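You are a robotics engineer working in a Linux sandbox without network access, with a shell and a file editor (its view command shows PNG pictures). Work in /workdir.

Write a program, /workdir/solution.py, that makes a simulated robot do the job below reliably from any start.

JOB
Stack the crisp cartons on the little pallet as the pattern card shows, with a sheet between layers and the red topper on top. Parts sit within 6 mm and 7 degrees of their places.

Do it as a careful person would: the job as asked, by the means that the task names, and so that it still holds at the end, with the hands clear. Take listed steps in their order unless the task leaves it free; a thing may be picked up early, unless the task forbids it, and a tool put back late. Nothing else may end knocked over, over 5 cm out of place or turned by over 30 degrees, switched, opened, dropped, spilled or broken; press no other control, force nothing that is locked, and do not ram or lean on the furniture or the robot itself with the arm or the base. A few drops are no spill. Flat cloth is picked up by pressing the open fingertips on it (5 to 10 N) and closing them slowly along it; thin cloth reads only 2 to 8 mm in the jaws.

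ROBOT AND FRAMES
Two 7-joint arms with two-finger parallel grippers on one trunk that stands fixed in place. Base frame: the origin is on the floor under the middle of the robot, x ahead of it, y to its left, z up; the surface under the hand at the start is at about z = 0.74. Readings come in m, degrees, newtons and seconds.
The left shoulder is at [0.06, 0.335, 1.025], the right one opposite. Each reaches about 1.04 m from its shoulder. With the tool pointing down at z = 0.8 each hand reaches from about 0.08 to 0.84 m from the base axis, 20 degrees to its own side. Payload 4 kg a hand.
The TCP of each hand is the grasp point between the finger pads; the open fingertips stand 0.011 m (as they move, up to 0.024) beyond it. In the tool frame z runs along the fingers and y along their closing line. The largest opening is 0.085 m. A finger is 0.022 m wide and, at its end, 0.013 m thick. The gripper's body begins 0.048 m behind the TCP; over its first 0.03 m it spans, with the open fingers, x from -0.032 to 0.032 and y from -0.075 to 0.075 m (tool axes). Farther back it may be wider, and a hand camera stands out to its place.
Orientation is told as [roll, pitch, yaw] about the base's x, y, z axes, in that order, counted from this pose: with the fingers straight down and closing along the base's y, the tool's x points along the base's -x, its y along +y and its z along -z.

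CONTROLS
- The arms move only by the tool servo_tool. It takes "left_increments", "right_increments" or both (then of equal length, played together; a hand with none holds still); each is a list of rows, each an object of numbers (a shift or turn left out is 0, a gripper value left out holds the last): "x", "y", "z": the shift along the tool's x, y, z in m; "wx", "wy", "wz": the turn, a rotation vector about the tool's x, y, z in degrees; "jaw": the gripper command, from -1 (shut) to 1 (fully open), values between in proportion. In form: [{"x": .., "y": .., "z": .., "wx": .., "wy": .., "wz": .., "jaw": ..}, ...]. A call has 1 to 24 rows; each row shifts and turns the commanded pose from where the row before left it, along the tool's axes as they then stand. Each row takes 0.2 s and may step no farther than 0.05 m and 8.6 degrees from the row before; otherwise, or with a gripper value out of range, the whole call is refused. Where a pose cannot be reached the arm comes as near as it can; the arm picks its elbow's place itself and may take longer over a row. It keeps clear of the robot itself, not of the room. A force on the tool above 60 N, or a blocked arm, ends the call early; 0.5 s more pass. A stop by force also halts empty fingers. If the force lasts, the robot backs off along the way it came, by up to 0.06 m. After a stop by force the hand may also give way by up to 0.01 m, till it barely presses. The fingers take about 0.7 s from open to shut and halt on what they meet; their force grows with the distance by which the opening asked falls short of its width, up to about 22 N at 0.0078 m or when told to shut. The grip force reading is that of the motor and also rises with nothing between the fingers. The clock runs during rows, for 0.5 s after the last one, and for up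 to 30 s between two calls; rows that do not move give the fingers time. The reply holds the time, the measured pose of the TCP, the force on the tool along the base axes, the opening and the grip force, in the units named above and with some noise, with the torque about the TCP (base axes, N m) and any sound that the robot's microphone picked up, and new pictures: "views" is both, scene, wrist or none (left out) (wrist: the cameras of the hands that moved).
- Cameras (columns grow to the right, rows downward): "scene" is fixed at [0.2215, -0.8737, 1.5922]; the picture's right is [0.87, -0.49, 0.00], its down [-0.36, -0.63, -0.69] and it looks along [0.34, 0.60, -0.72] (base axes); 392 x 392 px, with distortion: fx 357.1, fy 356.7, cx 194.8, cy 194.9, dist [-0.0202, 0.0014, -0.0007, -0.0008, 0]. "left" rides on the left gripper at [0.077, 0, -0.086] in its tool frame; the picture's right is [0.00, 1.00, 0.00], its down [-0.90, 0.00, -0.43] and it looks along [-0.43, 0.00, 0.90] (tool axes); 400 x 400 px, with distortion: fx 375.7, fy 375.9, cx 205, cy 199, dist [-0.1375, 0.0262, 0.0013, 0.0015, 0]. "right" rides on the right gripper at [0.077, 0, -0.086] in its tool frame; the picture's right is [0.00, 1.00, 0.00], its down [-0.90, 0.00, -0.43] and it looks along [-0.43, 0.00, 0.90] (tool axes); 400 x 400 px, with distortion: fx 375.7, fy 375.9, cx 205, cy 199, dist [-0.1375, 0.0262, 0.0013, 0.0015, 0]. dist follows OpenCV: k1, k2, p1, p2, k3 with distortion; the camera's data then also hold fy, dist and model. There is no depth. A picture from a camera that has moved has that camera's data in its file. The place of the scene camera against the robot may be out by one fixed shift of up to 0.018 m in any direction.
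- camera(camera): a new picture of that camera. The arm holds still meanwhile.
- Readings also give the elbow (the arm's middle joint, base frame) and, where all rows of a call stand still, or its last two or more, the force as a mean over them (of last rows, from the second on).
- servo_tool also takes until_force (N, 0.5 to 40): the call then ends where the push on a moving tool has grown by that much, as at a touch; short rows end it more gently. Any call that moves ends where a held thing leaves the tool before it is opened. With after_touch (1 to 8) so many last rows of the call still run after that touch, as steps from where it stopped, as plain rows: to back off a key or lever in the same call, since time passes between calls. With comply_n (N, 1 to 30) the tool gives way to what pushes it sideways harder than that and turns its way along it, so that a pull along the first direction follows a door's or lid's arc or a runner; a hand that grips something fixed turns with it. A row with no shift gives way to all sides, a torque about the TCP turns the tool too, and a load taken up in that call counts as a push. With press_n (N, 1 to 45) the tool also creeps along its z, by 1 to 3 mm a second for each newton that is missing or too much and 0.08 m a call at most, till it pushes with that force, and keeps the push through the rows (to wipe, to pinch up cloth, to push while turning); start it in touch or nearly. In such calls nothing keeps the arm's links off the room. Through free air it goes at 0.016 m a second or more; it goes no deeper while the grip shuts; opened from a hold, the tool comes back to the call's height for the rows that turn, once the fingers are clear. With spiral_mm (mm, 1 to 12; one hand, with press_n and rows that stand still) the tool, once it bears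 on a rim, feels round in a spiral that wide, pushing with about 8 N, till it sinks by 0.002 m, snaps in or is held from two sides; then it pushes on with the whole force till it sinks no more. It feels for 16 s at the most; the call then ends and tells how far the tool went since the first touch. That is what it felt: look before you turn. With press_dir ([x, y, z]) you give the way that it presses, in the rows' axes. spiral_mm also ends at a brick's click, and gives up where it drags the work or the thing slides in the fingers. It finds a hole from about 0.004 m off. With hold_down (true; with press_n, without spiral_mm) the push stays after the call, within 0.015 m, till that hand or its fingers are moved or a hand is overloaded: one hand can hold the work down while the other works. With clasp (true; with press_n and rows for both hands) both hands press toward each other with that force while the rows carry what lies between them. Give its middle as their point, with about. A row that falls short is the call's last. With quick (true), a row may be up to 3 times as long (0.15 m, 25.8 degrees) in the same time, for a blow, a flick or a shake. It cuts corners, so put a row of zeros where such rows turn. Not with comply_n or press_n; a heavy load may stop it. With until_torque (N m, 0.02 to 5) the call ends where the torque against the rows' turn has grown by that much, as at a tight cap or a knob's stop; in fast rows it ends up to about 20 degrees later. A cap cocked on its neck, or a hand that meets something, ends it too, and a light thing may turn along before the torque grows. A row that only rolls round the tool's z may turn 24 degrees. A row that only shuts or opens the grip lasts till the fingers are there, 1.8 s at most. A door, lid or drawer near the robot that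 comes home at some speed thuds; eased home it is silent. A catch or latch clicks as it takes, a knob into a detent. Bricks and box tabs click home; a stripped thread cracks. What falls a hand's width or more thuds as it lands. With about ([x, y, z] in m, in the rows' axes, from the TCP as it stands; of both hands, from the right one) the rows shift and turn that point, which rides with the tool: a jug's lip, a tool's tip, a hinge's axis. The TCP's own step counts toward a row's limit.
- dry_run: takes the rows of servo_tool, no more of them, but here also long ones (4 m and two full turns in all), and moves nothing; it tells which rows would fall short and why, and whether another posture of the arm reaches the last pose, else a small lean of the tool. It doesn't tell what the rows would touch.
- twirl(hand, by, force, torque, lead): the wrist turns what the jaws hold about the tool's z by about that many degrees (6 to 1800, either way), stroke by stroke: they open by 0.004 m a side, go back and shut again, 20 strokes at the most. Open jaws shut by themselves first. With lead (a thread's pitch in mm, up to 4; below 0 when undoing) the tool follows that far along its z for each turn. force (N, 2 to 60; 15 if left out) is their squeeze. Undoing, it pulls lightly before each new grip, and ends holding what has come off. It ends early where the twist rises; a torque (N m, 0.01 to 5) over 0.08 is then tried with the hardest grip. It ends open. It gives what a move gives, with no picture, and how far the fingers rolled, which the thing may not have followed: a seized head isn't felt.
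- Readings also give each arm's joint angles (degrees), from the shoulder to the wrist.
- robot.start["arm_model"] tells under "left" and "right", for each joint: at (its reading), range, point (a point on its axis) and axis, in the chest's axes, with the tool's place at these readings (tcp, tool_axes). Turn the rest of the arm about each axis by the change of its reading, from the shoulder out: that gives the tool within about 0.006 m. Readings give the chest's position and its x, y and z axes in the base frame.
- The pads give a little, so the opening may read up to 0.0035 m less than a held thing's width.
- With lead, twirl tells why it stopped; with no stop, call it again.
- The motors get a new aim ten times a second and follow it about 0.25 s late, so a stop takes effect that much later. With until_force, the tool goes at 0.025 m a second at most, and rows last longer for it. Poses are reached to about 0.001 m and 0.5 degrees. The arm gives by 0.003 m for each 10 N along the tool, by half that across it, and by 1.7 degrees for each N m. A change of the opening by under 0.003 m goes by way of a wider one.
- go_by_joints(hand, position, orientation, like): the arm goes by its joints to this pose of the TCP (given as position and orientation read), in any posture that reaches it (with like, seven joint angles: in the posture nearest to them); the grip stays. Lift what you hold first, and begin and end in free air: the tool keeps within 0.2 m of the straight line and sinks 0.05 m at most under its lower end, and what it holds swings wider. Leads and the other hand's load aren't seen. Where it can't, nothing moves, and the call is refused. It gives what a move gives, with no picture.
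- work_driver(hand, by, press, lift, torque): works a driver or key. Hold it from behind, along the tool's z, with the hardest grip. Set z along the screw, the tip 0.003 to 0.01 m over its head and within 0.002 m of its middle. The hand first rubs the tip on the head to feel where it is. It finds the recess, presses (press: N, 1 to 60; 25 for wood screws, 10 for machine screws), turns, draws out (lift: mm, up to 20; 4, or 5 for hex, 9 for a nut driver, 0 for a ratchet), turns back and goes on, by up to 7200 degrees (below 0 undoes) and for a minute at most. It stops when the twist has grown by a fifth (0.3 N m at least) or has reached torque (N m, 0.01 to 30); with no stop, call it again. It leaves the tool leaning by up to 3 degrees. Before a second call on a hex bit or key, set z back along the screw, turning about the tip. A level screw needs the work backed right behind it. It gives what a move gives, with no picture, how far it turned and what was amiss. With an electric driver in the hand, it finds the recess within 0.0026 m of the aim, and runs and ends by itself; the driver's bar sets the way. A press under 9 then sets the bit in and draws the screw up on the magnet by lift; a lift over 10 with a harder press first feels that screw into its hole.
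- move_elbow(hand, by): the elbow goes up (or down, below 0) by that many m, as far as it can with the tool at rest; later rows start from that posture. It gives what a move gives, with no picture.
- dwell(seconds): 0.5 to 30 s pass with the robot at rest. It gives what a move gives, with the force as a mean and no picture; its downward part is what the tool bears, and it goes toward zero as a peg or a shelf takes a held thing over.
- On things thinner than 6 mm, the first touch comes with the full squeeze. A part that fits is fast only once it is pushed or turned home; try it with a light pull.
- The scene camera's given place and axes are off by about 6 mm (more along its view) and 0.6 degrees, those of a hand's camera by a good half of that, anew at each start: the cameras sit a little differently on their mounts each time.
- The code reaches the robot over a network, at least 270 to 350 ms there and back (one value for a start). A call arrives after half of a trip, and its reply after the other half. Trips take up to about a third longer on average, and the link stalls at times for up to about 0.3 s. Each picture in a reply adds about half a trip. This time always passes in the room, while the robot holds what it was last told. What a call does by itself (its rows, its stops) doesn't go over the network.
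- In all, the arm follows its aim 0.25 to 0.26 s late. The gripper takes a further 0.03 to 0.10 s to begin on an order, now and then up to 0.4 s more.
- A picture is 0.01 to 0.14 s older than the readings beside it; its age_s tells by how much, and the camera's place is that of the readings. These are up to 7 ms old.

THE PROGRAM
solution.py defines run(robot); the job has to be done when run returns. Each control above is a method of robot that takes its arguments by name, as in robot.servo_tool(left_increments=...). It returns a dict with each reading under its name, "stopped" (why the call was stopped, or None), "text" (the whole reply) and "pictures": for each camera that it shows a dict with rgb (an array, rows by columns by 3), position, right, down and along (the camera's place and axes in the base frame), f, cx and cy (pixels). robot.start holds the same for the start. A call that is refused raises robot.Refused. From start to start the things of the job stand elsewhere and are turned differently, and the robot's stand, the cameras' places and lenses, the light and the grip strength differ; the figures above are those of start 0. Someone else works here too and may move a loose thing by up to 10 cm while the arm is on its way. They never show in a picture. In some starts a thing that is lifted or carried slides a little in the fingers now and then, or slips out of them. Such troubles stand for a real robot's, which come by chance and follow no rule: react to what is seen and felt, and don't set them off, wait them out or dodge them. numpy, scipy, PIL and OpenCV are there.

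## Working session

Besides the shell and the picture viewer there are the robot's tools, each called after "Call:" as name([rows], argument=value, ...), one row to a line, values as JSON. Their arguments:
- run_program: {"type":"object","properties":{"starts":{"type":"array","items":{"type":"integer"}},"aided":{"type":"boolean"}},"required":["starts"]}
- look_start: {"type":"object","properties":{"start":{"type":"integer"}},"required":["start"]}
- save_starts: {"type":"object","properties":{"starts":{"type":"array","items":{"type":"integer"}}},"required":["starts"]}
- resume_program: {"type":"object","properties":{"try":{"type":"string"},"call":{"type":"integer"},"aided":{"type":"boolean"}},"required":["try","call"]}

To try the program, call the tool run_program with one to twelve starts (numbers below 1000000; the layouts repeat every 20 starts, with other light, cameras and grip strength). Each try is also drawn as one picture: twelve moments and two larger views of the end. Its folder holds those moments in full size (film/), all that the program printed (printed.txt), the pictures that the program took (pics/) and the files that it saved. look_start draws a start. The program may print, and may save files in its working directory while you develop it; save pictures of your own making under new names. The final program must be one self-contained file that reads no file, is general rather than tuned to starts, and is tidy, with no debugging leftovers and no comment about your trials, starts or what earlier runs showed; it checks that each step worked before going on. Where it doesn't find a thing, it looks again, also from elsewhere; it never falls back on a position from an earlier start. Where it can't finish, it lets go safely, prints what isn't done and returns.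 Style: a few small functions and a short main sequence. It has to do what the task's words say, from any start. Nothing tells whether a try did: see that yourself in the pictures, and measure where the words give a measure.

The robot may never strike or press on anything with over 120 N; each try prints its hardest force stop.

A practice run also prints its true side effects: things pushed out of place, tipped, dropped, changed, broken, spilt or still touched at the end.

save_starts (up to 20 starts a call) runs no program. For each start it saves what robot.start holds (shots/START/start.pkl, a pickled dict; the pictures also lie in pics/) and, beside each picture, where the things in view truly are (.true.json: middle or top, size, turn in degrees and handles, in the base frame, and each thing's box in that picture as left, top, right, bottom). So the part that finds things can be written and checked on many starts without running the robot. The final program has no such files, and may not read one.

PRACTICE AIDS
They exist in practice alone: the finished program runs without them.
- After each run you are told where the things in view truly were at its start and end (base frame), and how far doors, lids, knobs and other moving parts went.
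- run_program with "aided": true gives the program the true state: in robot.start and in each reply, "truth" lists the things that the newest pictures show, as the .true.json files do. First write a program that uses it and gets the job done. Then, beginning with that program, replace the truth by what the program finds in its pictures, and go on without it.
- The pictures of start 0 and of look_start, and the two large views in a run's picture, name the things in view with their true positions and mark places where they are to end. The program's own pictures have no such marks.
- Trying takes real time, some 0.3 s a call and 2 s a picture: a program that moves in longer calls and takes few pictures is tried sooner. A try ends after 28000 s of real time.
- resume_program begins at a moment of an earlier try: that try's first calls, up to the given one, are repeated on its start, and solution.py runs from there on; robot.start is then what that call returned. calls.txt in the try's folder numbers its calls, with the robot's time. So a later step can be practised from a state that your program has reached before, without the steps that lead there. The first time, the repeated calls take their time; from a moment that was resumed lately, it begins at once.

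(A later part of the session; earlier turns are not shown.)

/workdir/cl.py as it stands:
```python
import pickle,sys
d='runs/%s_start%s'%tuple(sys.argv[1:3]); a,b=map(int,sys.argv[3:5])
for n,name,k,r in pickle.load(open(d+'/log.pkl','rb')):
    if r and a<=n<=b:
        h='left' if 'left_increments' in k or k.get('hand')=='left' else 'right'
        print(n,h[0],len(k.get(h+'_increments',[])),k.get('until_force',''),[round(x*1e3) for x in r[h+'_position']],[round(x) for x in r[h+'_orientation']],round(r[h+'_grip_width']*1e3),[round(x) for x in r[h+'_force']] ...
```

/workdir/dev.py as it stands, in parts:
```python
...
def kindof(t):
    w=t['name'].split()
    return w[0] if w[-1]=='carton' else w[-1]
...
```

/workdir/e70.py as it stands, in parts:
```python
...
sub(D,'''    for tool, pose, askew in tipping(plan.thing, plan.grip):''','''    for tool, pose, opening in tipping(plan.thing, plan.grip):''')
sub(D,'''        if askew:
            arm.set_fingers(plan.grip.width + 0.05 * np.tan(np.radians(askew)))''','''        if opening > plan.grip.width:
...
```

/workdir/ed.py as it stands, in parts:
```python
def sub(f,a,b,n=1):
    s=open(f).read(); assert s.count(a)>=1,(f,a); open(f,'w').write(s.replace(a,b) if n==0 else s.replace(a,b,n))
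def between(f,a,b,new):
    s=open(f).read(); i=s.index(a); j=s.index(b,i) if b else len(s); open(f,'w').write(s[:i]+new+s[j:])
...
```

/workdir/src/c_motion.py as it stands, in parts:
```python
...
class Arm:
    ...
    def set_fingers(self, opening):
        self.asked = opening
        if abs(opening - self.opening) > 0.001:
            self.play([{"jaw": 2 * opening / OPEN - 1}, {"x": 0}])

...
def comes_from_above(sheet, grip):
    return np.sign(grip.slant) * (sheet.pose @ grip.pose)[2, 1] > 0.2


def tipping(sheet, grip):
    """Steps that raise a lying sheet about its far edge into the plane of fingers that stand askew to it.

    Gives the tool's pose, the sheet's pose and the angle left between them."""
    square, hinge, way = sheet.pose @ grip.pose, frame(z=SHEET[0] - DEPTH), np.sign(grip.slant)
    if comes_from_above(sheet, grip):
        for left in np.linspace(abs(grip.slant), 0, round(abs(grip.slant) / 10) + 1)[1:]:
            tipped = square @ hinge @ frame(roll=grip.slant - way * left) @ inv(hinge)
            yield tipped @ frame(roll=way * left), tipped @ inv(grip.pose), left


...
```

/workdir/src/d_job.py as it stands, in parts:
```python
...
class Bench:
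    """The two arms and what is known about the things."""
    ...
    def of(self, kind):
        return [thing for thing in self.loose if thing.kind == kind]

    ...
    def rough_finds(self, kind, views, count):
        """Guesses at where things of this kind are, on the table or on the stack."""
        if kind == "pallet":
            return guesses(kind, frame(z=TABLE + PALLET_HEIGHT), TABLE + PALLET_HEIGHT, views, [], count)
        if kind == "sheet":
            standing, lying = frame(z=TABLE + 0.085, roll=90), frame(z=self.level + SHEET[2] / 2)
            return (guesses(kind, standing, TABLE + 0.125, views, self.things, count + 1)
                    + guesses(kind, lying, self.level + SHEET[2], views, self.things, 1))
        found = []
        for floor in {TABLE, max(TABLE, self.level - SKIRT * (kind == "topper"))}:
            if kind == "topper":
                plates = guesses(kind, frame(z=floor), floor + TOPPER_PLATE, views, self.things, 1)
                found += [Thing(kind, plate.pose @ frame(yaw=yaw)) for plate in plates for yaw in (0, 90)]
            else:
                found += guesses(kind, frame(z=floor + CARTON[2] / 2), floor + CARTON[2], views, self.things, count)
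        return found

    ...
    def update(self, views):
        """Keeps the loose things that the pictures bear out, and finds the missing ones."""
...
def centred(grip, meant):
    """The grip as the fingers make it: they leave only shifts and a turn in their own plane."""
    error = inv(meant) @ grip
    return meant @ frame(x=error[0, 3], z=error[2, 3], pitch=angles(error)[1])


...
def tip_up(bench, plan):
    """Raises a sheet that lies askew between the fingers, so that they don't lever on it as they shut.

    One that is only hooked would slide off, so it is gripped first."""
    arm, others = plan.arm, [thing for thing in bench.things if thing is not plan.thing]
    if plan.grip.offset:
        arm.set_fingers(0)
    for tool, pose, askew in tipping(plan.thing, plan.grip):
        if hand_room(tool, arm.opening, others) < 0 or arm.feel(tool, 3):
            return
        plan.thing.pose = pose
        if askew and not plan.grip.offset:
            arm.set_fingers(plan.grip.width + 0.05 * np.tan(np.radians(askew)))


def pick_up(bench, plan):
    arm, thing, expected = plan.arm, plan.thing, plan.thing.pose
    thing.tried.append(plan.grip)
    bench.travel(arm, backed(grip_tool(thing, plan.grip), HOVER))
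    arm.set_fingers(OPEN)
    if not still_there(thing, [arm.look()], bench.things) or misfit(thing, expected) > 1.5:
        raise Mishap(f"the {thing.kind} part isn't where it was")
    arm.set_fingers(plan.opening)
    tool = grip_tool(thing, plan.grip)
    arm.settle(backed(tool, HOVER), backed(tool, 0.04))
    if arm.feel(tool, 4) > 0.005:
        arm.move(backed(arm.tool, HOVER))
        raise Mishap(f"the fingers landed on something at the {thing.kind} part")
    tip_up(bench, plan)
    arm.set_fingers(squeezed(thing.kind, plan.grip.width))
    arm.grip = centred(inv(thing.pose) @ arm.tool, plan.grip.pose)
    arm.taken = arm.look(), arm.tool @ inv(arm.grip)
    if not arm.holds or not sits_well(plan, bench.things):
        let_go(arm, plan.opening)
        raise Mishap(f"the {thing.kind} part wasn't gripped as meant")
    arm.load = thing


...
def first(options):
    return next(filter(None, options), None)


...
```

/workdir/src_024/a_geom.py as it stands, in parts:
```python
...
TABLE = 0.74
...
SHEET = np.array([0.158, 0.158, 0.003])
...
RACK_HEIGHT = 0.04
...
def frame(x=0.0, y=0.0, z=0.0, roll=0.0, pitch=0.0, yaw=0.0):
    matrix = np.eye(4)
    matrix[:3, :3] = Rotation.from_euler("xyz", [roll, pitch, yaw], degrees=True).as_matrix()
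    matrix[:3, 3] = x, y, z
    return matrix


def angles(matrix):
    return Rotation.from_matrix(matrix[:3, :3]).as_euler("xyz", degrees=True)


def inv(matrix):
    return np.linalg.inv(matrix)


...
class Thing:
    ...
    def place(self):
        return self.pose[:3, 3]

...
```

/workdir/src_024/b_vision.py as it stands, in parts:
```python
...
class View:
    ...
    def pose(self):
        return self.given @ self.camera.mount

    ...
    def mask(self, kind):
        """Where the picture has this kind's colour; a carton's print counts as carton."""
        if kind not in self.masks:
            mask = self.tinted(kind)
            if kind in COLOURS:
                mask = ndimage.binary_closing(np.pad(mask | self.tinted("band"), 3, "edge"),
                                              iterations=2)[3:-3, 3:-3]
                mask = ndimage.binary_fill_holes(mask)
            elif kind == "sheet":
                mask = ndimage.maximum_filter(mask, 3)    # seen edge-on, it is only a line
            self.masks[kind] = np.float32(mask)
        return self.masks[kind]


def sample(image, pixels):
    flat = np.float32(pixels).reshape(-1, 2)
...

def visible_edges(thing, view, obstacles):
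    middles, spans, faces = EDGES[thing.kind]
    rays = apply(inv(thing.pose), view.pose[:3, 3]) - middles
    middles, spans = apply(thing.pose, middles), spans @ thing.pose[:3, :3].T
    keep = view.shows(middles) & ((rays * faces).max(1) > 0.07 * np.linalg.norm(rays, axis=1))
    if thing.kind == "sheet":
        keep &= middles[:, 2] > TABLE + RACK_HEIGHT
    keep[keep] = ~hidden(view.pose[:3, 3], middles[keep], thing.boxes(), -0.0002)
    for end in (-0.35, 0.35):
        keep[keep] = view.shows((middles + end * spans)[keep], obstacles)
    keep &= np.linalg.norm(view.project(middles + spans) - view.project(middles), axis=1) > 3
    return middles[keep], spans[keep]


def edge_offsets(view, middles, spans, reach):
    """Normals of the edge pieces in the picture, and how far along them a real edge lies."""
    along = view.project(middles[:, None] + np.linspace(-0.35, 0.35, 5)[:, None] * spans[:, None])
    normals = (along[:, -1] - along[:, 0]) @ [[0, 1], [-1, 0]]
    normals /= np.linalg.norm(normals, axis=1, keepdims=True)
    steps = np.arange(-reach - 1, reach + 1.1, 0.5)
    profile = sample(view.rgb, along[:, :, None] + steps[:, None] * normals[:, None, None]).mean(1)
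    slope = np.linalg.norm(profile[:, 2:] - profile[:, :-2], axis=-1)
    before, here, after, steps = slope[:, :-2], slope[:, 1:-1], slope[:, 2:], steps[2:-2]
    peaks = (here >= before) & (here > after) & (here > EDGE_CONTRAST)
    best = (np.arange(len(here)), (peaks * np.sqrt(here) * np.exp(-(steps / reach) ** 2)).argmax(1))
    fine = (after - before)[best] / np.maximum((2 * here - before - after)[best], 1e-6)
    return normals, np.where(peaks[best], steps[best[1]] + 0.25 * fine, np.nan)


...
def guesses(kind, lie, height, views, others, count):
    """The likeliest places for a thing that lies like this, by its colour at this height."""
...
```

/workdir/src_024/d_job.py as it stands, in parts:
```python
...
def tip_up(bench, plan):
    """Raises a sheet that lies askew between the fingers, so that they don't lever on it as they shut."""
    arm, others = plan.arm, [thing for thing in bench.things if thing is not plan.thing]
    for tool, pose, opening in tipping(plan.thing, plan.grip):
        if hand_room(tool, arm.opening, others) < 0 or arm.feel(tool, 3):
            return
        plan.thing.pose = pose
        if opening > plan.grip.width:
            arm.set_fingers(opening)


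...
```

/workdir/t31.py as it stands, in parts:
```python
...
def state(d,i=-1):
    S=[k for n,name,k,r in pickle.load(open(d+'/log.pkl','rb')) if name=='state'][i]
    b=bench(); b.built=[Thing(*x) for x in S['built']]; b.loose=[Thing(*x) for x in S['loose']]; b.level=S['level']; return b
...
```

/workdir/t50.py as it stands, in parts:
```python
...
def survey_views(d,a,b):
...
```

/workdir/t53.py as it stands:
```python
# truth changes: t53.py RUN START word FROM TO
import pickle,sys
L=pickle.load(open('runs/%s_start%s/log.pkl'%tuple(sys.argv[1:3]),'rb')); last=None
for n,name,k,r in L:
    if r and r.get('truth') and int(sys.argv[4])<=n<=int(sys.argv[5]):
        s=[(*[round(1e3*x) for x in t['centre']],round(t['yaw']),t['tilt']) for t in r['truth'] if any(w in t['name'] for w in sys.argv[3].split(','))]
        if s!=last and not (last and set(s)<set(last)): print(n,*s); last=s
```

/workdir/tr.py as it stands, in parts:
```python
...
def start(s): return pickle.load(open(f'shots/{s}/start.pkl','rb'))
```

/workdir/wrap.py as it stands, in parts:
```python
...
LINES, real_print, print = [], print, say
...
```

```bash
cd /workdir; export OMP_NUM_THREADS=1; python3 cl.py 043 903 283 299 | cut -c1-200; for p in "909 294 312" "914 270 287" "900 285 301" "912 302 318"; do set -- $p; python3 cl.py 043 $1 $2 $3 | cut -c1-62,100-140 | sed -n 3,15p;  python3 t53.py 043 $1 'sheet' $2 $3 | awk '{print $1,$7,$8,$9,$10,$11}' | tr '\n' ' '; echo; done
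```

```text
283 r 1  [598, -338, 831] [-34, 0, -180] 85 [0, 1, 0] J [-42, 62, -48, 77, 8, 60, 7]   
284 r 1 4 [599, -327, 814] [-35, 0, 180] 85 [-1, 0, -1] J [-42, 63, -48, 79, 9, 57, 6]   
285 r 1 4 [598, -316, 798] [-35, -1, 180] 85 [0, 1, 0] J [-40, 64, -48, 80, 9, 55, 5]   
286 r 2  [598, -315, 802] [-36, 0, -180] 22 [-1, -1, 4] J [-41, 65, -48, 79, 9, 56, 6]   
287 r 1 3 [598, -316, 805] [-37, 0, -180] 19 [0, -1, 4] J [-42, 65, -49, 79, 8, 57, 7] stopped in row 1 (right hand): the force  
288 r 2  [598, -316, 805] [-37, 0, -180] 19 [0, -1, 3] J [-42, 65, -49, 79, 8, 57, 7]   
289 r 2  [598, -316, 805] [-37, 0, -180] 19 [-1, -3, 2] J [-42, 65, -49, 79, 8, 57, 7]   
290 r 2  [599, -313, 860] [-37, 0, -180] 10 [-1, -1, 2] J [-41, 60, -50, 77, 6, 61, 5]   
291 r 11  [420, -267, 954] [-64, 0, -180] 3 [0, 0, 0] J [-70, 61, -67, 110, -10, 55, 18]   
292 r 1  [419, -266, 927] [-65, 0, -179] 3 [0, -1, 0] J [-69, 64, -65, 110, -9, 54, 20]   
293 r 1  [420, -268, 926] [-65, 0, -180] 3 [-1, 0, -1] J [-69, 65, -65, 110, -9, 53, 20]   
294 r 1  [421, -266, 928] [-65, 0, -180] 3 [0, 0, 0] J [-69, 64, -65, 110, -9, 53, 20]   
295 r 1  [419, -266, 926] [-65, 0, -179] 3 [0, -1, 0] J [-69, 64, -65, 110, -9, 53, 21]   
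296 r 1 2 [420, -265, 902] [-65, 0, -180] 3 [1, 0, 1] J [-68, 67, -63, 110, -8, 51, 22]   
297 r 2  [420, -265, 902] [-65, 0, -180] 85 [-1, 0, 0] J [-68, 67, -62, 110, -8, 51, 22]   
298 r 1 3 [420, -265, 893] [-65, 0, -180] 85 [0, 1, 1] J [-68, 68, -62, 110, -7, 50, 23] stopped in row 1 (right hand): the force  
299 r 5  [421, -328, 994] [-65, 0, -180] 85 [0, 0, -1] J [-75, 58, -67, 101, -11, 69, 19]   
296 r 1 4 [599, -184, 800] [-35, -1, -179] 85 [0, 0, 0] J [-29
297 r 2  [600, -184, 802] [-36, 0, -179] 20 [0, -1, 5] J [-30,
298 r 1 3 [600, -185, 805] [-37, 0, -179] 18 [0, -2, 4] J [-30 row 1 (right hand): the force  
299 r 2  [600, -185, 805] [-37, 0, -179] 18 [0, -2, 4] J [-30,
300 r 2  [600, -185, 805] [-37, 0, -179] 18 [-1, -2, 3] J [-30
301 r 2  [600, -181, 857] [-37, 0, -179] 10 [0, 2, 1] J [-30, 
302 r 12  [421, -168, 961] [-64, 0, 180] 3 [0, -1, 1] J [-62, 
303 r 1  [423, -167, 926] [-65, 0, -180] 3 [0, 1, 0] J [-60, 6
304 r 1  [422, -166, 926] [-65, 0, -180] 3 [1, 0, 0] J [-60, 6
305 r 1  [421, -166, 925] [-65, 0, -180] 3 [0, 0, -1] J [-60, 
306 r 1  [421, -166, 926] [-65, 0, 180] 3 [0, 0, -1] J [-60, 6
307 r 1 2 [421, -166, 902] [-65, 0, -180] 3 [-1, 0, 2] J [-59,
308 r 2  [422, -167, 902] [-65, 0, -180] 86 [1, 0, 0] J [-59, 
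294 (597, -138, 781, -179, 0) 297 (598, -108, 785, -179, 3) 298 (598, -107, 787, -179, 4) 301 (598, -106, 814, -179, 25) 302 (421, -87, 922, 179, 25) 303 (422, -86, 888, 180, 25) 304 (421, -85, 887, 180, 25) 305 (420, -85, 888, 180, 25) 306 (421, -85, 889, 179, 25) 307 (421, -84, 866, 180, 24) 308 (421, -90, 842, -180, 0) 309 (421, -89, 842, -180, 0) 310 (421, -90, 842, -180, 0) 
272 r 1  [593, -130, 831] [35, 0, 180] 85 [2, 0, 0] J [29, 63,
273 r 1 4 [594, -149, 797] [35, -1, 180] 85 [0, 0, 0] J [27, 6
274 r 2  [594, -148, 803] [36, 0, 180] 20 [-1, 2, 6] J [28, 65
275 r 1 3 [594, -147, 808] [38, 0, 179] 17 [-1, 2, 6] J [29, 6ow 1 (right hand): the force  
276 r 2  [594, -147, 807] [38, 0, 179] 17 [0, 2, 6] J [29, 66,
277 r 2  [594, -148, 807] [38, 0, 179] 17 [0, 1, 7] J [29, 66,
278 r 2  [595, -154, 861] [38, 0, 179] 9 [0, -4, 2] J [28, 61,
279 r 17  [421, -270, 960] [-66, 0, -180] 3 [-1, 0, -1] J [-64
280 r 1  [422, -270, 930] [-65, 0, -179] 3 [0, 0, 0] J [-62, 5
281 r 1  [422, -270, 928] [-65, 0, -179] 3 [0, 0, 0] J [-62, 5
282 r 1 2 [421, -269, 904] [-66, 0, -180] 3 [0, 1, 2] J [-62,  row 1 (right hand): the force  
283 r 2  [421, -270, 903] [-65, 0, -180] 85 [0, -1, 0] J [-62,
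284 r 1 3 [422, -270, 894] [-65, 0, -180] 85 [0, 0, 2] J [-62,n row 1 (right hand): the force  
270 (592, -197, 781, 180, 0) 274 (593, -225, 785, -180, 4) 275 (594, -225, 788, 180, 6) 276 (594, -225, 788, -180, 6) 278 (594, -227, 814, 180, 29) 279 (420, -189, 924, -180, 156) 280 (421, -189, 892, -180, 155) 281 (421, -190, 890, -180, 155) 282 (420, -188, 868, 180, 157) 283 (421, -194, 842, 180, 180) 284 (421, -194, 843, 180, 180) 285 (421, -194, 842, 180, 180) 
287 r 1 4 [648, -197, 798] [-35, 0, -179] 85 [1, 0, 1] J [-26,
288 r 2  [650, -198, 804] [-36, 0, -179] 22 [0, -3, 8] J [-27,
289 r 1 3 [650, -198, 808] [-38, 0, -179] 19 [-1, -2, 7] J [-2n row 1 (right hand): the force  
290 r 2  [650, -198, 808] [-38, 0, -179] 19 [0, -3, 6] J [-28,
291 r 2  [650, -198, 809] [-38, 0, -179] 19 [-1, -2, 6] J [-28
292 r 2  [649, -193, 859] [-38, 0, -179] 8 [0, 3, 3] J [-28, 6
293 r 11  [469, -217, 959] [-64, 0, -180] 3 [0, 0, -1] J [-61,
294 r 1  [471, -216, 924] [-65, 0, -180] 3 [1, 0, 1] J [-60, 6
295 r 1  [471, -216, 926] [-65, 0, -180] 3 [0, 0, 0] J [-60, 6
296 r 1 2 [470, -215, 903] [-65, 0, -180] 3 [0, 0, 2] J [-60, 
297 r 2  [470, -215, 903] [-65, 0, -180] 85 [0, -1, 0] J [-60,
298 r 1 3 [470, -215, 894] [-65, 0, -180] 85 [0, 0, 0] J [-59, row 1 (right hand): the force  
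299 r 5  [470, -275, 992] [-65, 0, -180] 85 [-1, 0, 1] J [-67,
285 (649, -152, 781, -179, 0) 288 (649, -123, 785, -178, 5) 289 (649, -123, 787, -178, 8) 291 (649, -122, 787, -178, 8) 292 (648, -125, 809, -179, 33) 293 (469, -139, 921, -179, 26) 294 (470, -138, 888, -179, 25) 295 (470, -138, 889, -179, 25) 296 (469, -137, 868, -179, 24) 297 (469, -143, 842, -178, 0) 298 (470, -143, 842, -178, 0) 299 (470, -144, 842, -178, 0) 
304 r 1 4 [491, -261, 799] [-35, 0, -178] 85 [0, 0, 1] J [-47,
305 r 2  [491, -261, 802] [-37, 0, -178] 21 [-1, -1, 6] J [-48
306 r 1 3 [492, -261, 805] [-38, 0, -178] 19 [-1, -2, 6] J [-4in row 1 (right hand): the force  
307 r 2  [492, -261, 805] [-38, 0, -178] 19 [0, -2, 6] J [-49,
308 r 2  [492, -261, 805] [-38, 0, -178] 19 [-1, -1, 5] J [-49
309 r 2  [510, -260, 858] [-38, 0, -178] 10 [-1, -2, 5] J [-48
310 r 13  [318, -213, 953] [-64, 0, 180] 3 [0, 1, 0] J [-80, 6
311 r 1  [318, -216, 924] [-65, 0, -180] 3 [0, 0, 1] J [-78, 6
312 r 1  [317, -217, 926] [-65, 0, -180] 3 [-1, 0, 0] J [-78, 
313 r 1 2 [317, -216, 902] [-65, 0, 180] 3 [0, 1, 2] J [-77, 7
314 r 2  [318, -216, 902] [-65, 0, 180] 85 [-1, 1, 0] J [-77, 
315 r 1 3 [318, -216, 893] [-65, 0, 180] 85 [0, 0, 2] J [-77, ow 1 (right hand): the force  
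316 r 5  [318, -278, 995] [-65, 0, 180] 85 [0, 0, 0] J [-89, 6
302 (543, -212, 781, -178, 0) 305 (549, -188, 788, 177, 4) 306 (549, -187, 790, 178, 5) 308 (549, -186, 790, 178, 5) 309 (564, -187, 817, -180, 26) 310 (377, -139, 917, 177, 26) 311 (376, -140, 889, 177, 25) 312 (375, -141, 891, 177, 25) 313 (375, -139, 868, 177, 24) 314 (377, -146, 842, 178, 0) 315 (377, -145, 843, 178, 0) 316 (377, -146, 842, 178, 0) 
```

```bash
cd /workdir; cat t50.py
```

```text
# replay the surveys of a run: t50.py RUNDIR kind FROM TO
from dev import *
np.set_printoptions(precision=2,suppress=True,linewidth=200)
def survey_views(d,a,b):
    L=pickle.load(open('runs/'+d+'/log.pkl','rb'))
    mounts={};greys={};state=None;last=None
    for n,name,k,r in L:
        if r and r.get('pictures'): last=list(r['pictures'])[0]
        if name=='locate': mounts[last]=k['mount'];greys[last]=k['grey']
        if name=='state' and n<=a: state=k
    cams={}
    for h in mounts:
        c=cams[h]=Camera(); c.mount=mounts[h]; c.greys=[greys[h]]*8
    V=[];T=[]
    for n,name,k,r in L:
        if r and r.get('pictures') and a<=n<=b:
            h=list(r['pictures'])[0]; v=mkview(r,h,cams); v.n=n; v.reply=r; V.append(v); T+=r.get('truth',[])
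    return V,state,T
if __name__=='__main__':
    d,kind,a,b=sys.argv[1],sys.argv[2],int(sys.argv[3]),int(sys.argv[4])
    V,state,T=survey_views(d,a,b)
    things=[Thing(*x) for x in state['built']+state['loose'] ]
    things=[t for i,t in enumerate(things) if i<len(state['built']) or t.kind!=kind]
    print(len(V),[(t['centre'],t['yaw'],t['tilt']) for t in T if kindof(t)==kind][-2:])
    t0=time.time()
    for share,find in strays(kind,V[-13:],things,4):
        print('%.2f'%share,find.place*1e3,angles(find.pose),'blank',blankness(find,V[-13:],things),[t.kind for t in things if overlap(t,find)])
    print(time.time()-t0)
    mont([draw(v,things+[find],1) for v in V[:8]],'v/m.png',4,1)
```

```bash
cd /workdir; export OMP_NUM_THREADS=1; cat > e72.py <<'E'
from ed import *
sub(C,'''    if comes_from_above(sheet, grip):
        for left in np.linspace(abs(grip.slant), 0, round(abs(grip.slant) / 10) + 1)[1:]:''','''    if comes_from_above(sheet, grip) and not grip.offset:    # a hooked sheet would slide off
        for left in np.arange(abs(grip.slant) - 10, -1, -10):''')
sub(D,'''as they shut.

    One that is only hooked would slide off, so it is gripped first."""''','''as they shut."""''')
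sub(D,'''    if plan.grip.offset:
        arm.set_fingers(0)
''','')
sub(D,"if askew and not plan.grip.offset:","if askew:")
sub(D,"    arm.grip = centred(inv(thing.pose) @ arm.tool, plan.grip.pose)\n    arm.taken","    arm.grip = plan.grip.pose if plan.grip.offset else centred(inv(thing.pose) @ arm.tool, plan.grip.pose)\n    arm.taken")
between(D,'''        if kind == "sheet":
            standing, lying''','''        for floor in {TABLE, max''','''        if kind == "sheet":
            found = guesses(kind, frame(z=TABLE + 0.085, roll=90), TABLE + 0.125, views, self.things, count + 1)
            for floor in (self.level, TABLE + RACK_HEIGHT) if self.built else ():
                found += guesses(kind, frame(z=floor + SHEET[2] / 2), floor + SHEET[2], views, self.things, 1)
            return found
        found = []
''')
E
python3 e72.py; cat > t61.py <<'E'
from t50 import *
from tr import start
class Rob: start=start(0)
import builtins
src=open('/workdir/src/b_vision.py').read()
i=src.index('def visible_edges'); j=src.index('def edge_offsets')
old=src[i:j]; new=old.replace('if thing.kind == "sheet":','if thing.kind == "sheet" and abs(thing.pose[2, 2]) < 0.3:')
import t50,dev
for a in sys.argv[2:]:
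    d,c0,c1=a.split(':'); V,state,T=survey_views(d,int(c0),int(c1))
    tr=[t for t in T if kindof(t)=='sheet']; seen={(*t['centre'],round(t['yaw']),t['tilt']) for t in tr}
    print(d,len(V),seen)
    for name,code in (('old',old),('new',new)):
        if name not in sys.argv[1]: continue
        exec(code,dev.__dict__)
        b=Bench(Rob); b.built=[Thing(*x) for x in state['built']]; b.loose=[Thing(*x) for x in state['loose']]; b.level=state['level']
        sh=sorted(b.of('sheet'),key=lambda t:t.place[0]); b.loose.remove(sh[0])
        loose=b.loose; se=dev.still_there; dev.still_there=lambda *a:True
        t0=time.time(); b.update(V); dev.still_there=se
        print('  ',name,[((t.place*1e3).round(1),round(angles(t.pose)[2]),round(np.degrees(np.arccos(t.pose[2,2])))) for t in b.of('sheet') if t not in sh],'%.0fs'%(time.time()-t0),flush=True)
E
time python3 t61.py old,new 043_start918:251:278 042_start866:156:184 040_start852:442:470 042_start869:199:227 042_start874:352:380 042_start878:163:191 2>&1 | cut -c1-220
```

```text
043_start918 13 {(0.472, -0.158, 0.839, -180, 0), (0.647, -0.224, 0.781, 178, 0)}
   old [] 28s
   new [] 31s
042_start866 13 {(0.538, -0.374, 0.754, 97, 172), (0.627, -0.19, 0.825, -90, 88)}
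   old [] 30s
   new [(array([ 538.2, -374.4,  755.5]), -83, 7)] 23s
040_start852 13 {(0.37, -0.162, 0.839, 180, 0), (0.542, -0.273, 0.777, -135, 7)}
   old [(array([ 541.8, -272.8,  775.6]), -45, 7)] 22s
   new [(array([ 541.9, -272.7,  776.1]), -45, 7)] 20s
042_start869 13 {(0.625, -0.09, 0.825, -90, 90), (0.529, -0.215, 0.799, -141, 47)}
   old [(array([ 529.2, -214.3,  799.4]), 39, 47)] 35s
   new [(array([ 529.3, -214.7,  799.4]), 39, 47)] 34s
042_start874 13 {(0.421, -0.211, 0.839, 90, 180), (0.563, -0.192, 0.827, -90, 143)}
   old [(array([ 564. , -191.1,  826.3]), -180, 37)] 33s
   new [(array([ 564. , -191.1,  826.3]), -180, 37)] 32s
042_start878 13 {(0.677, -0.14, 0.825, -90, 89), (0.623, -0.186, 0.803, -90, 52)}
   old [(array([ 623.4, -185.9,  802.3]), 90, 52)] 28s
   new [(array([ 623.6, -185.9,  802.5]), -180, 52)] 28s
real	5m47.582s
user	5m46.328s
sys	0m1.392s
```

```bash
cd /workdir; grep -n 'thing.kind == "sheet"' src/b_vision.py; cat t61.py; cat build.py; wc -l src/*.py
```

```text
110:    if thing.kind == "sheet":
227:    if thing.kind == "sheet" and len(views) > 1 and blankness(thing, views, others) < 0.25:
from t50 import *
from tr import start
class Rob: start=start(0)
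import builtins
src=open('/workdir/src/b_vision.py').read()
i=src.index('def visible_edges'); j=src.index('def edge_offsets')
old=src[i:j]; new=old.replace('if thing.kind == "sheet":','if thing.kind == "sheet" and abs(thing.pose[2, 2]) < 0.3:')
import t50,dev
for a in sys.argv[2:]:
    d,c0,c1=a.split(':'); V,state,T=survey_views(d,int(c0),int(c1))
    tr=[t for t in T if kindof(t)=='sheet']; seen={(*t['centre'],round(t['yaw']),t['tilt']) for t in tr}
    print(d,len(V),seen)
    for name,code in (('old',old),('new',new)):
        if name not in sys.argv[1]: continue
        exec(code,dev.__dict__)
        b=Bench(Rob); b.built=[Thing(*x) for x in state['built']]; b.loose=[Thing(*x) for x in state['loose']]; b.level=state['level']
        sh=sorted(b.of('sheet'),key=lambda t:t.place[0]); b.loose.remove(sh[0])
        loose=b.loose; se=dev.still_there; dev.still_there=lambda *a:True
        t0=time.time(); b.update(V); dev.still_there=se
        print('  ',name,[((t.place*1e3).round(1),round(angles(t.pose)[2]),round(np.degrees(np.arccos(t.pose[2,2])))) for t in b.of('sheet') if t not in sh],'%.0fs'%(time.time()-t0),flush=True)
import glob,sys
s=''.join(open(f).read() for f in sorted(glob.glob('/workdir/src/[a-z]_*.py')))
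if 'dev' in sys.argv: s+=open('/workdir/wrap.py').read()+''.join('\n'+a for a in sys.argv[2:])+'\n'
open('/workdir/solution.py','w').write(s); compile(s,'solution.py','exec'); print(s.count('\n'),'lines')
  185 src/a_geom.py
  479 src/b_vision.py
  346 src/c_motion.py
  580 src/d_job.py
 1590 total
```

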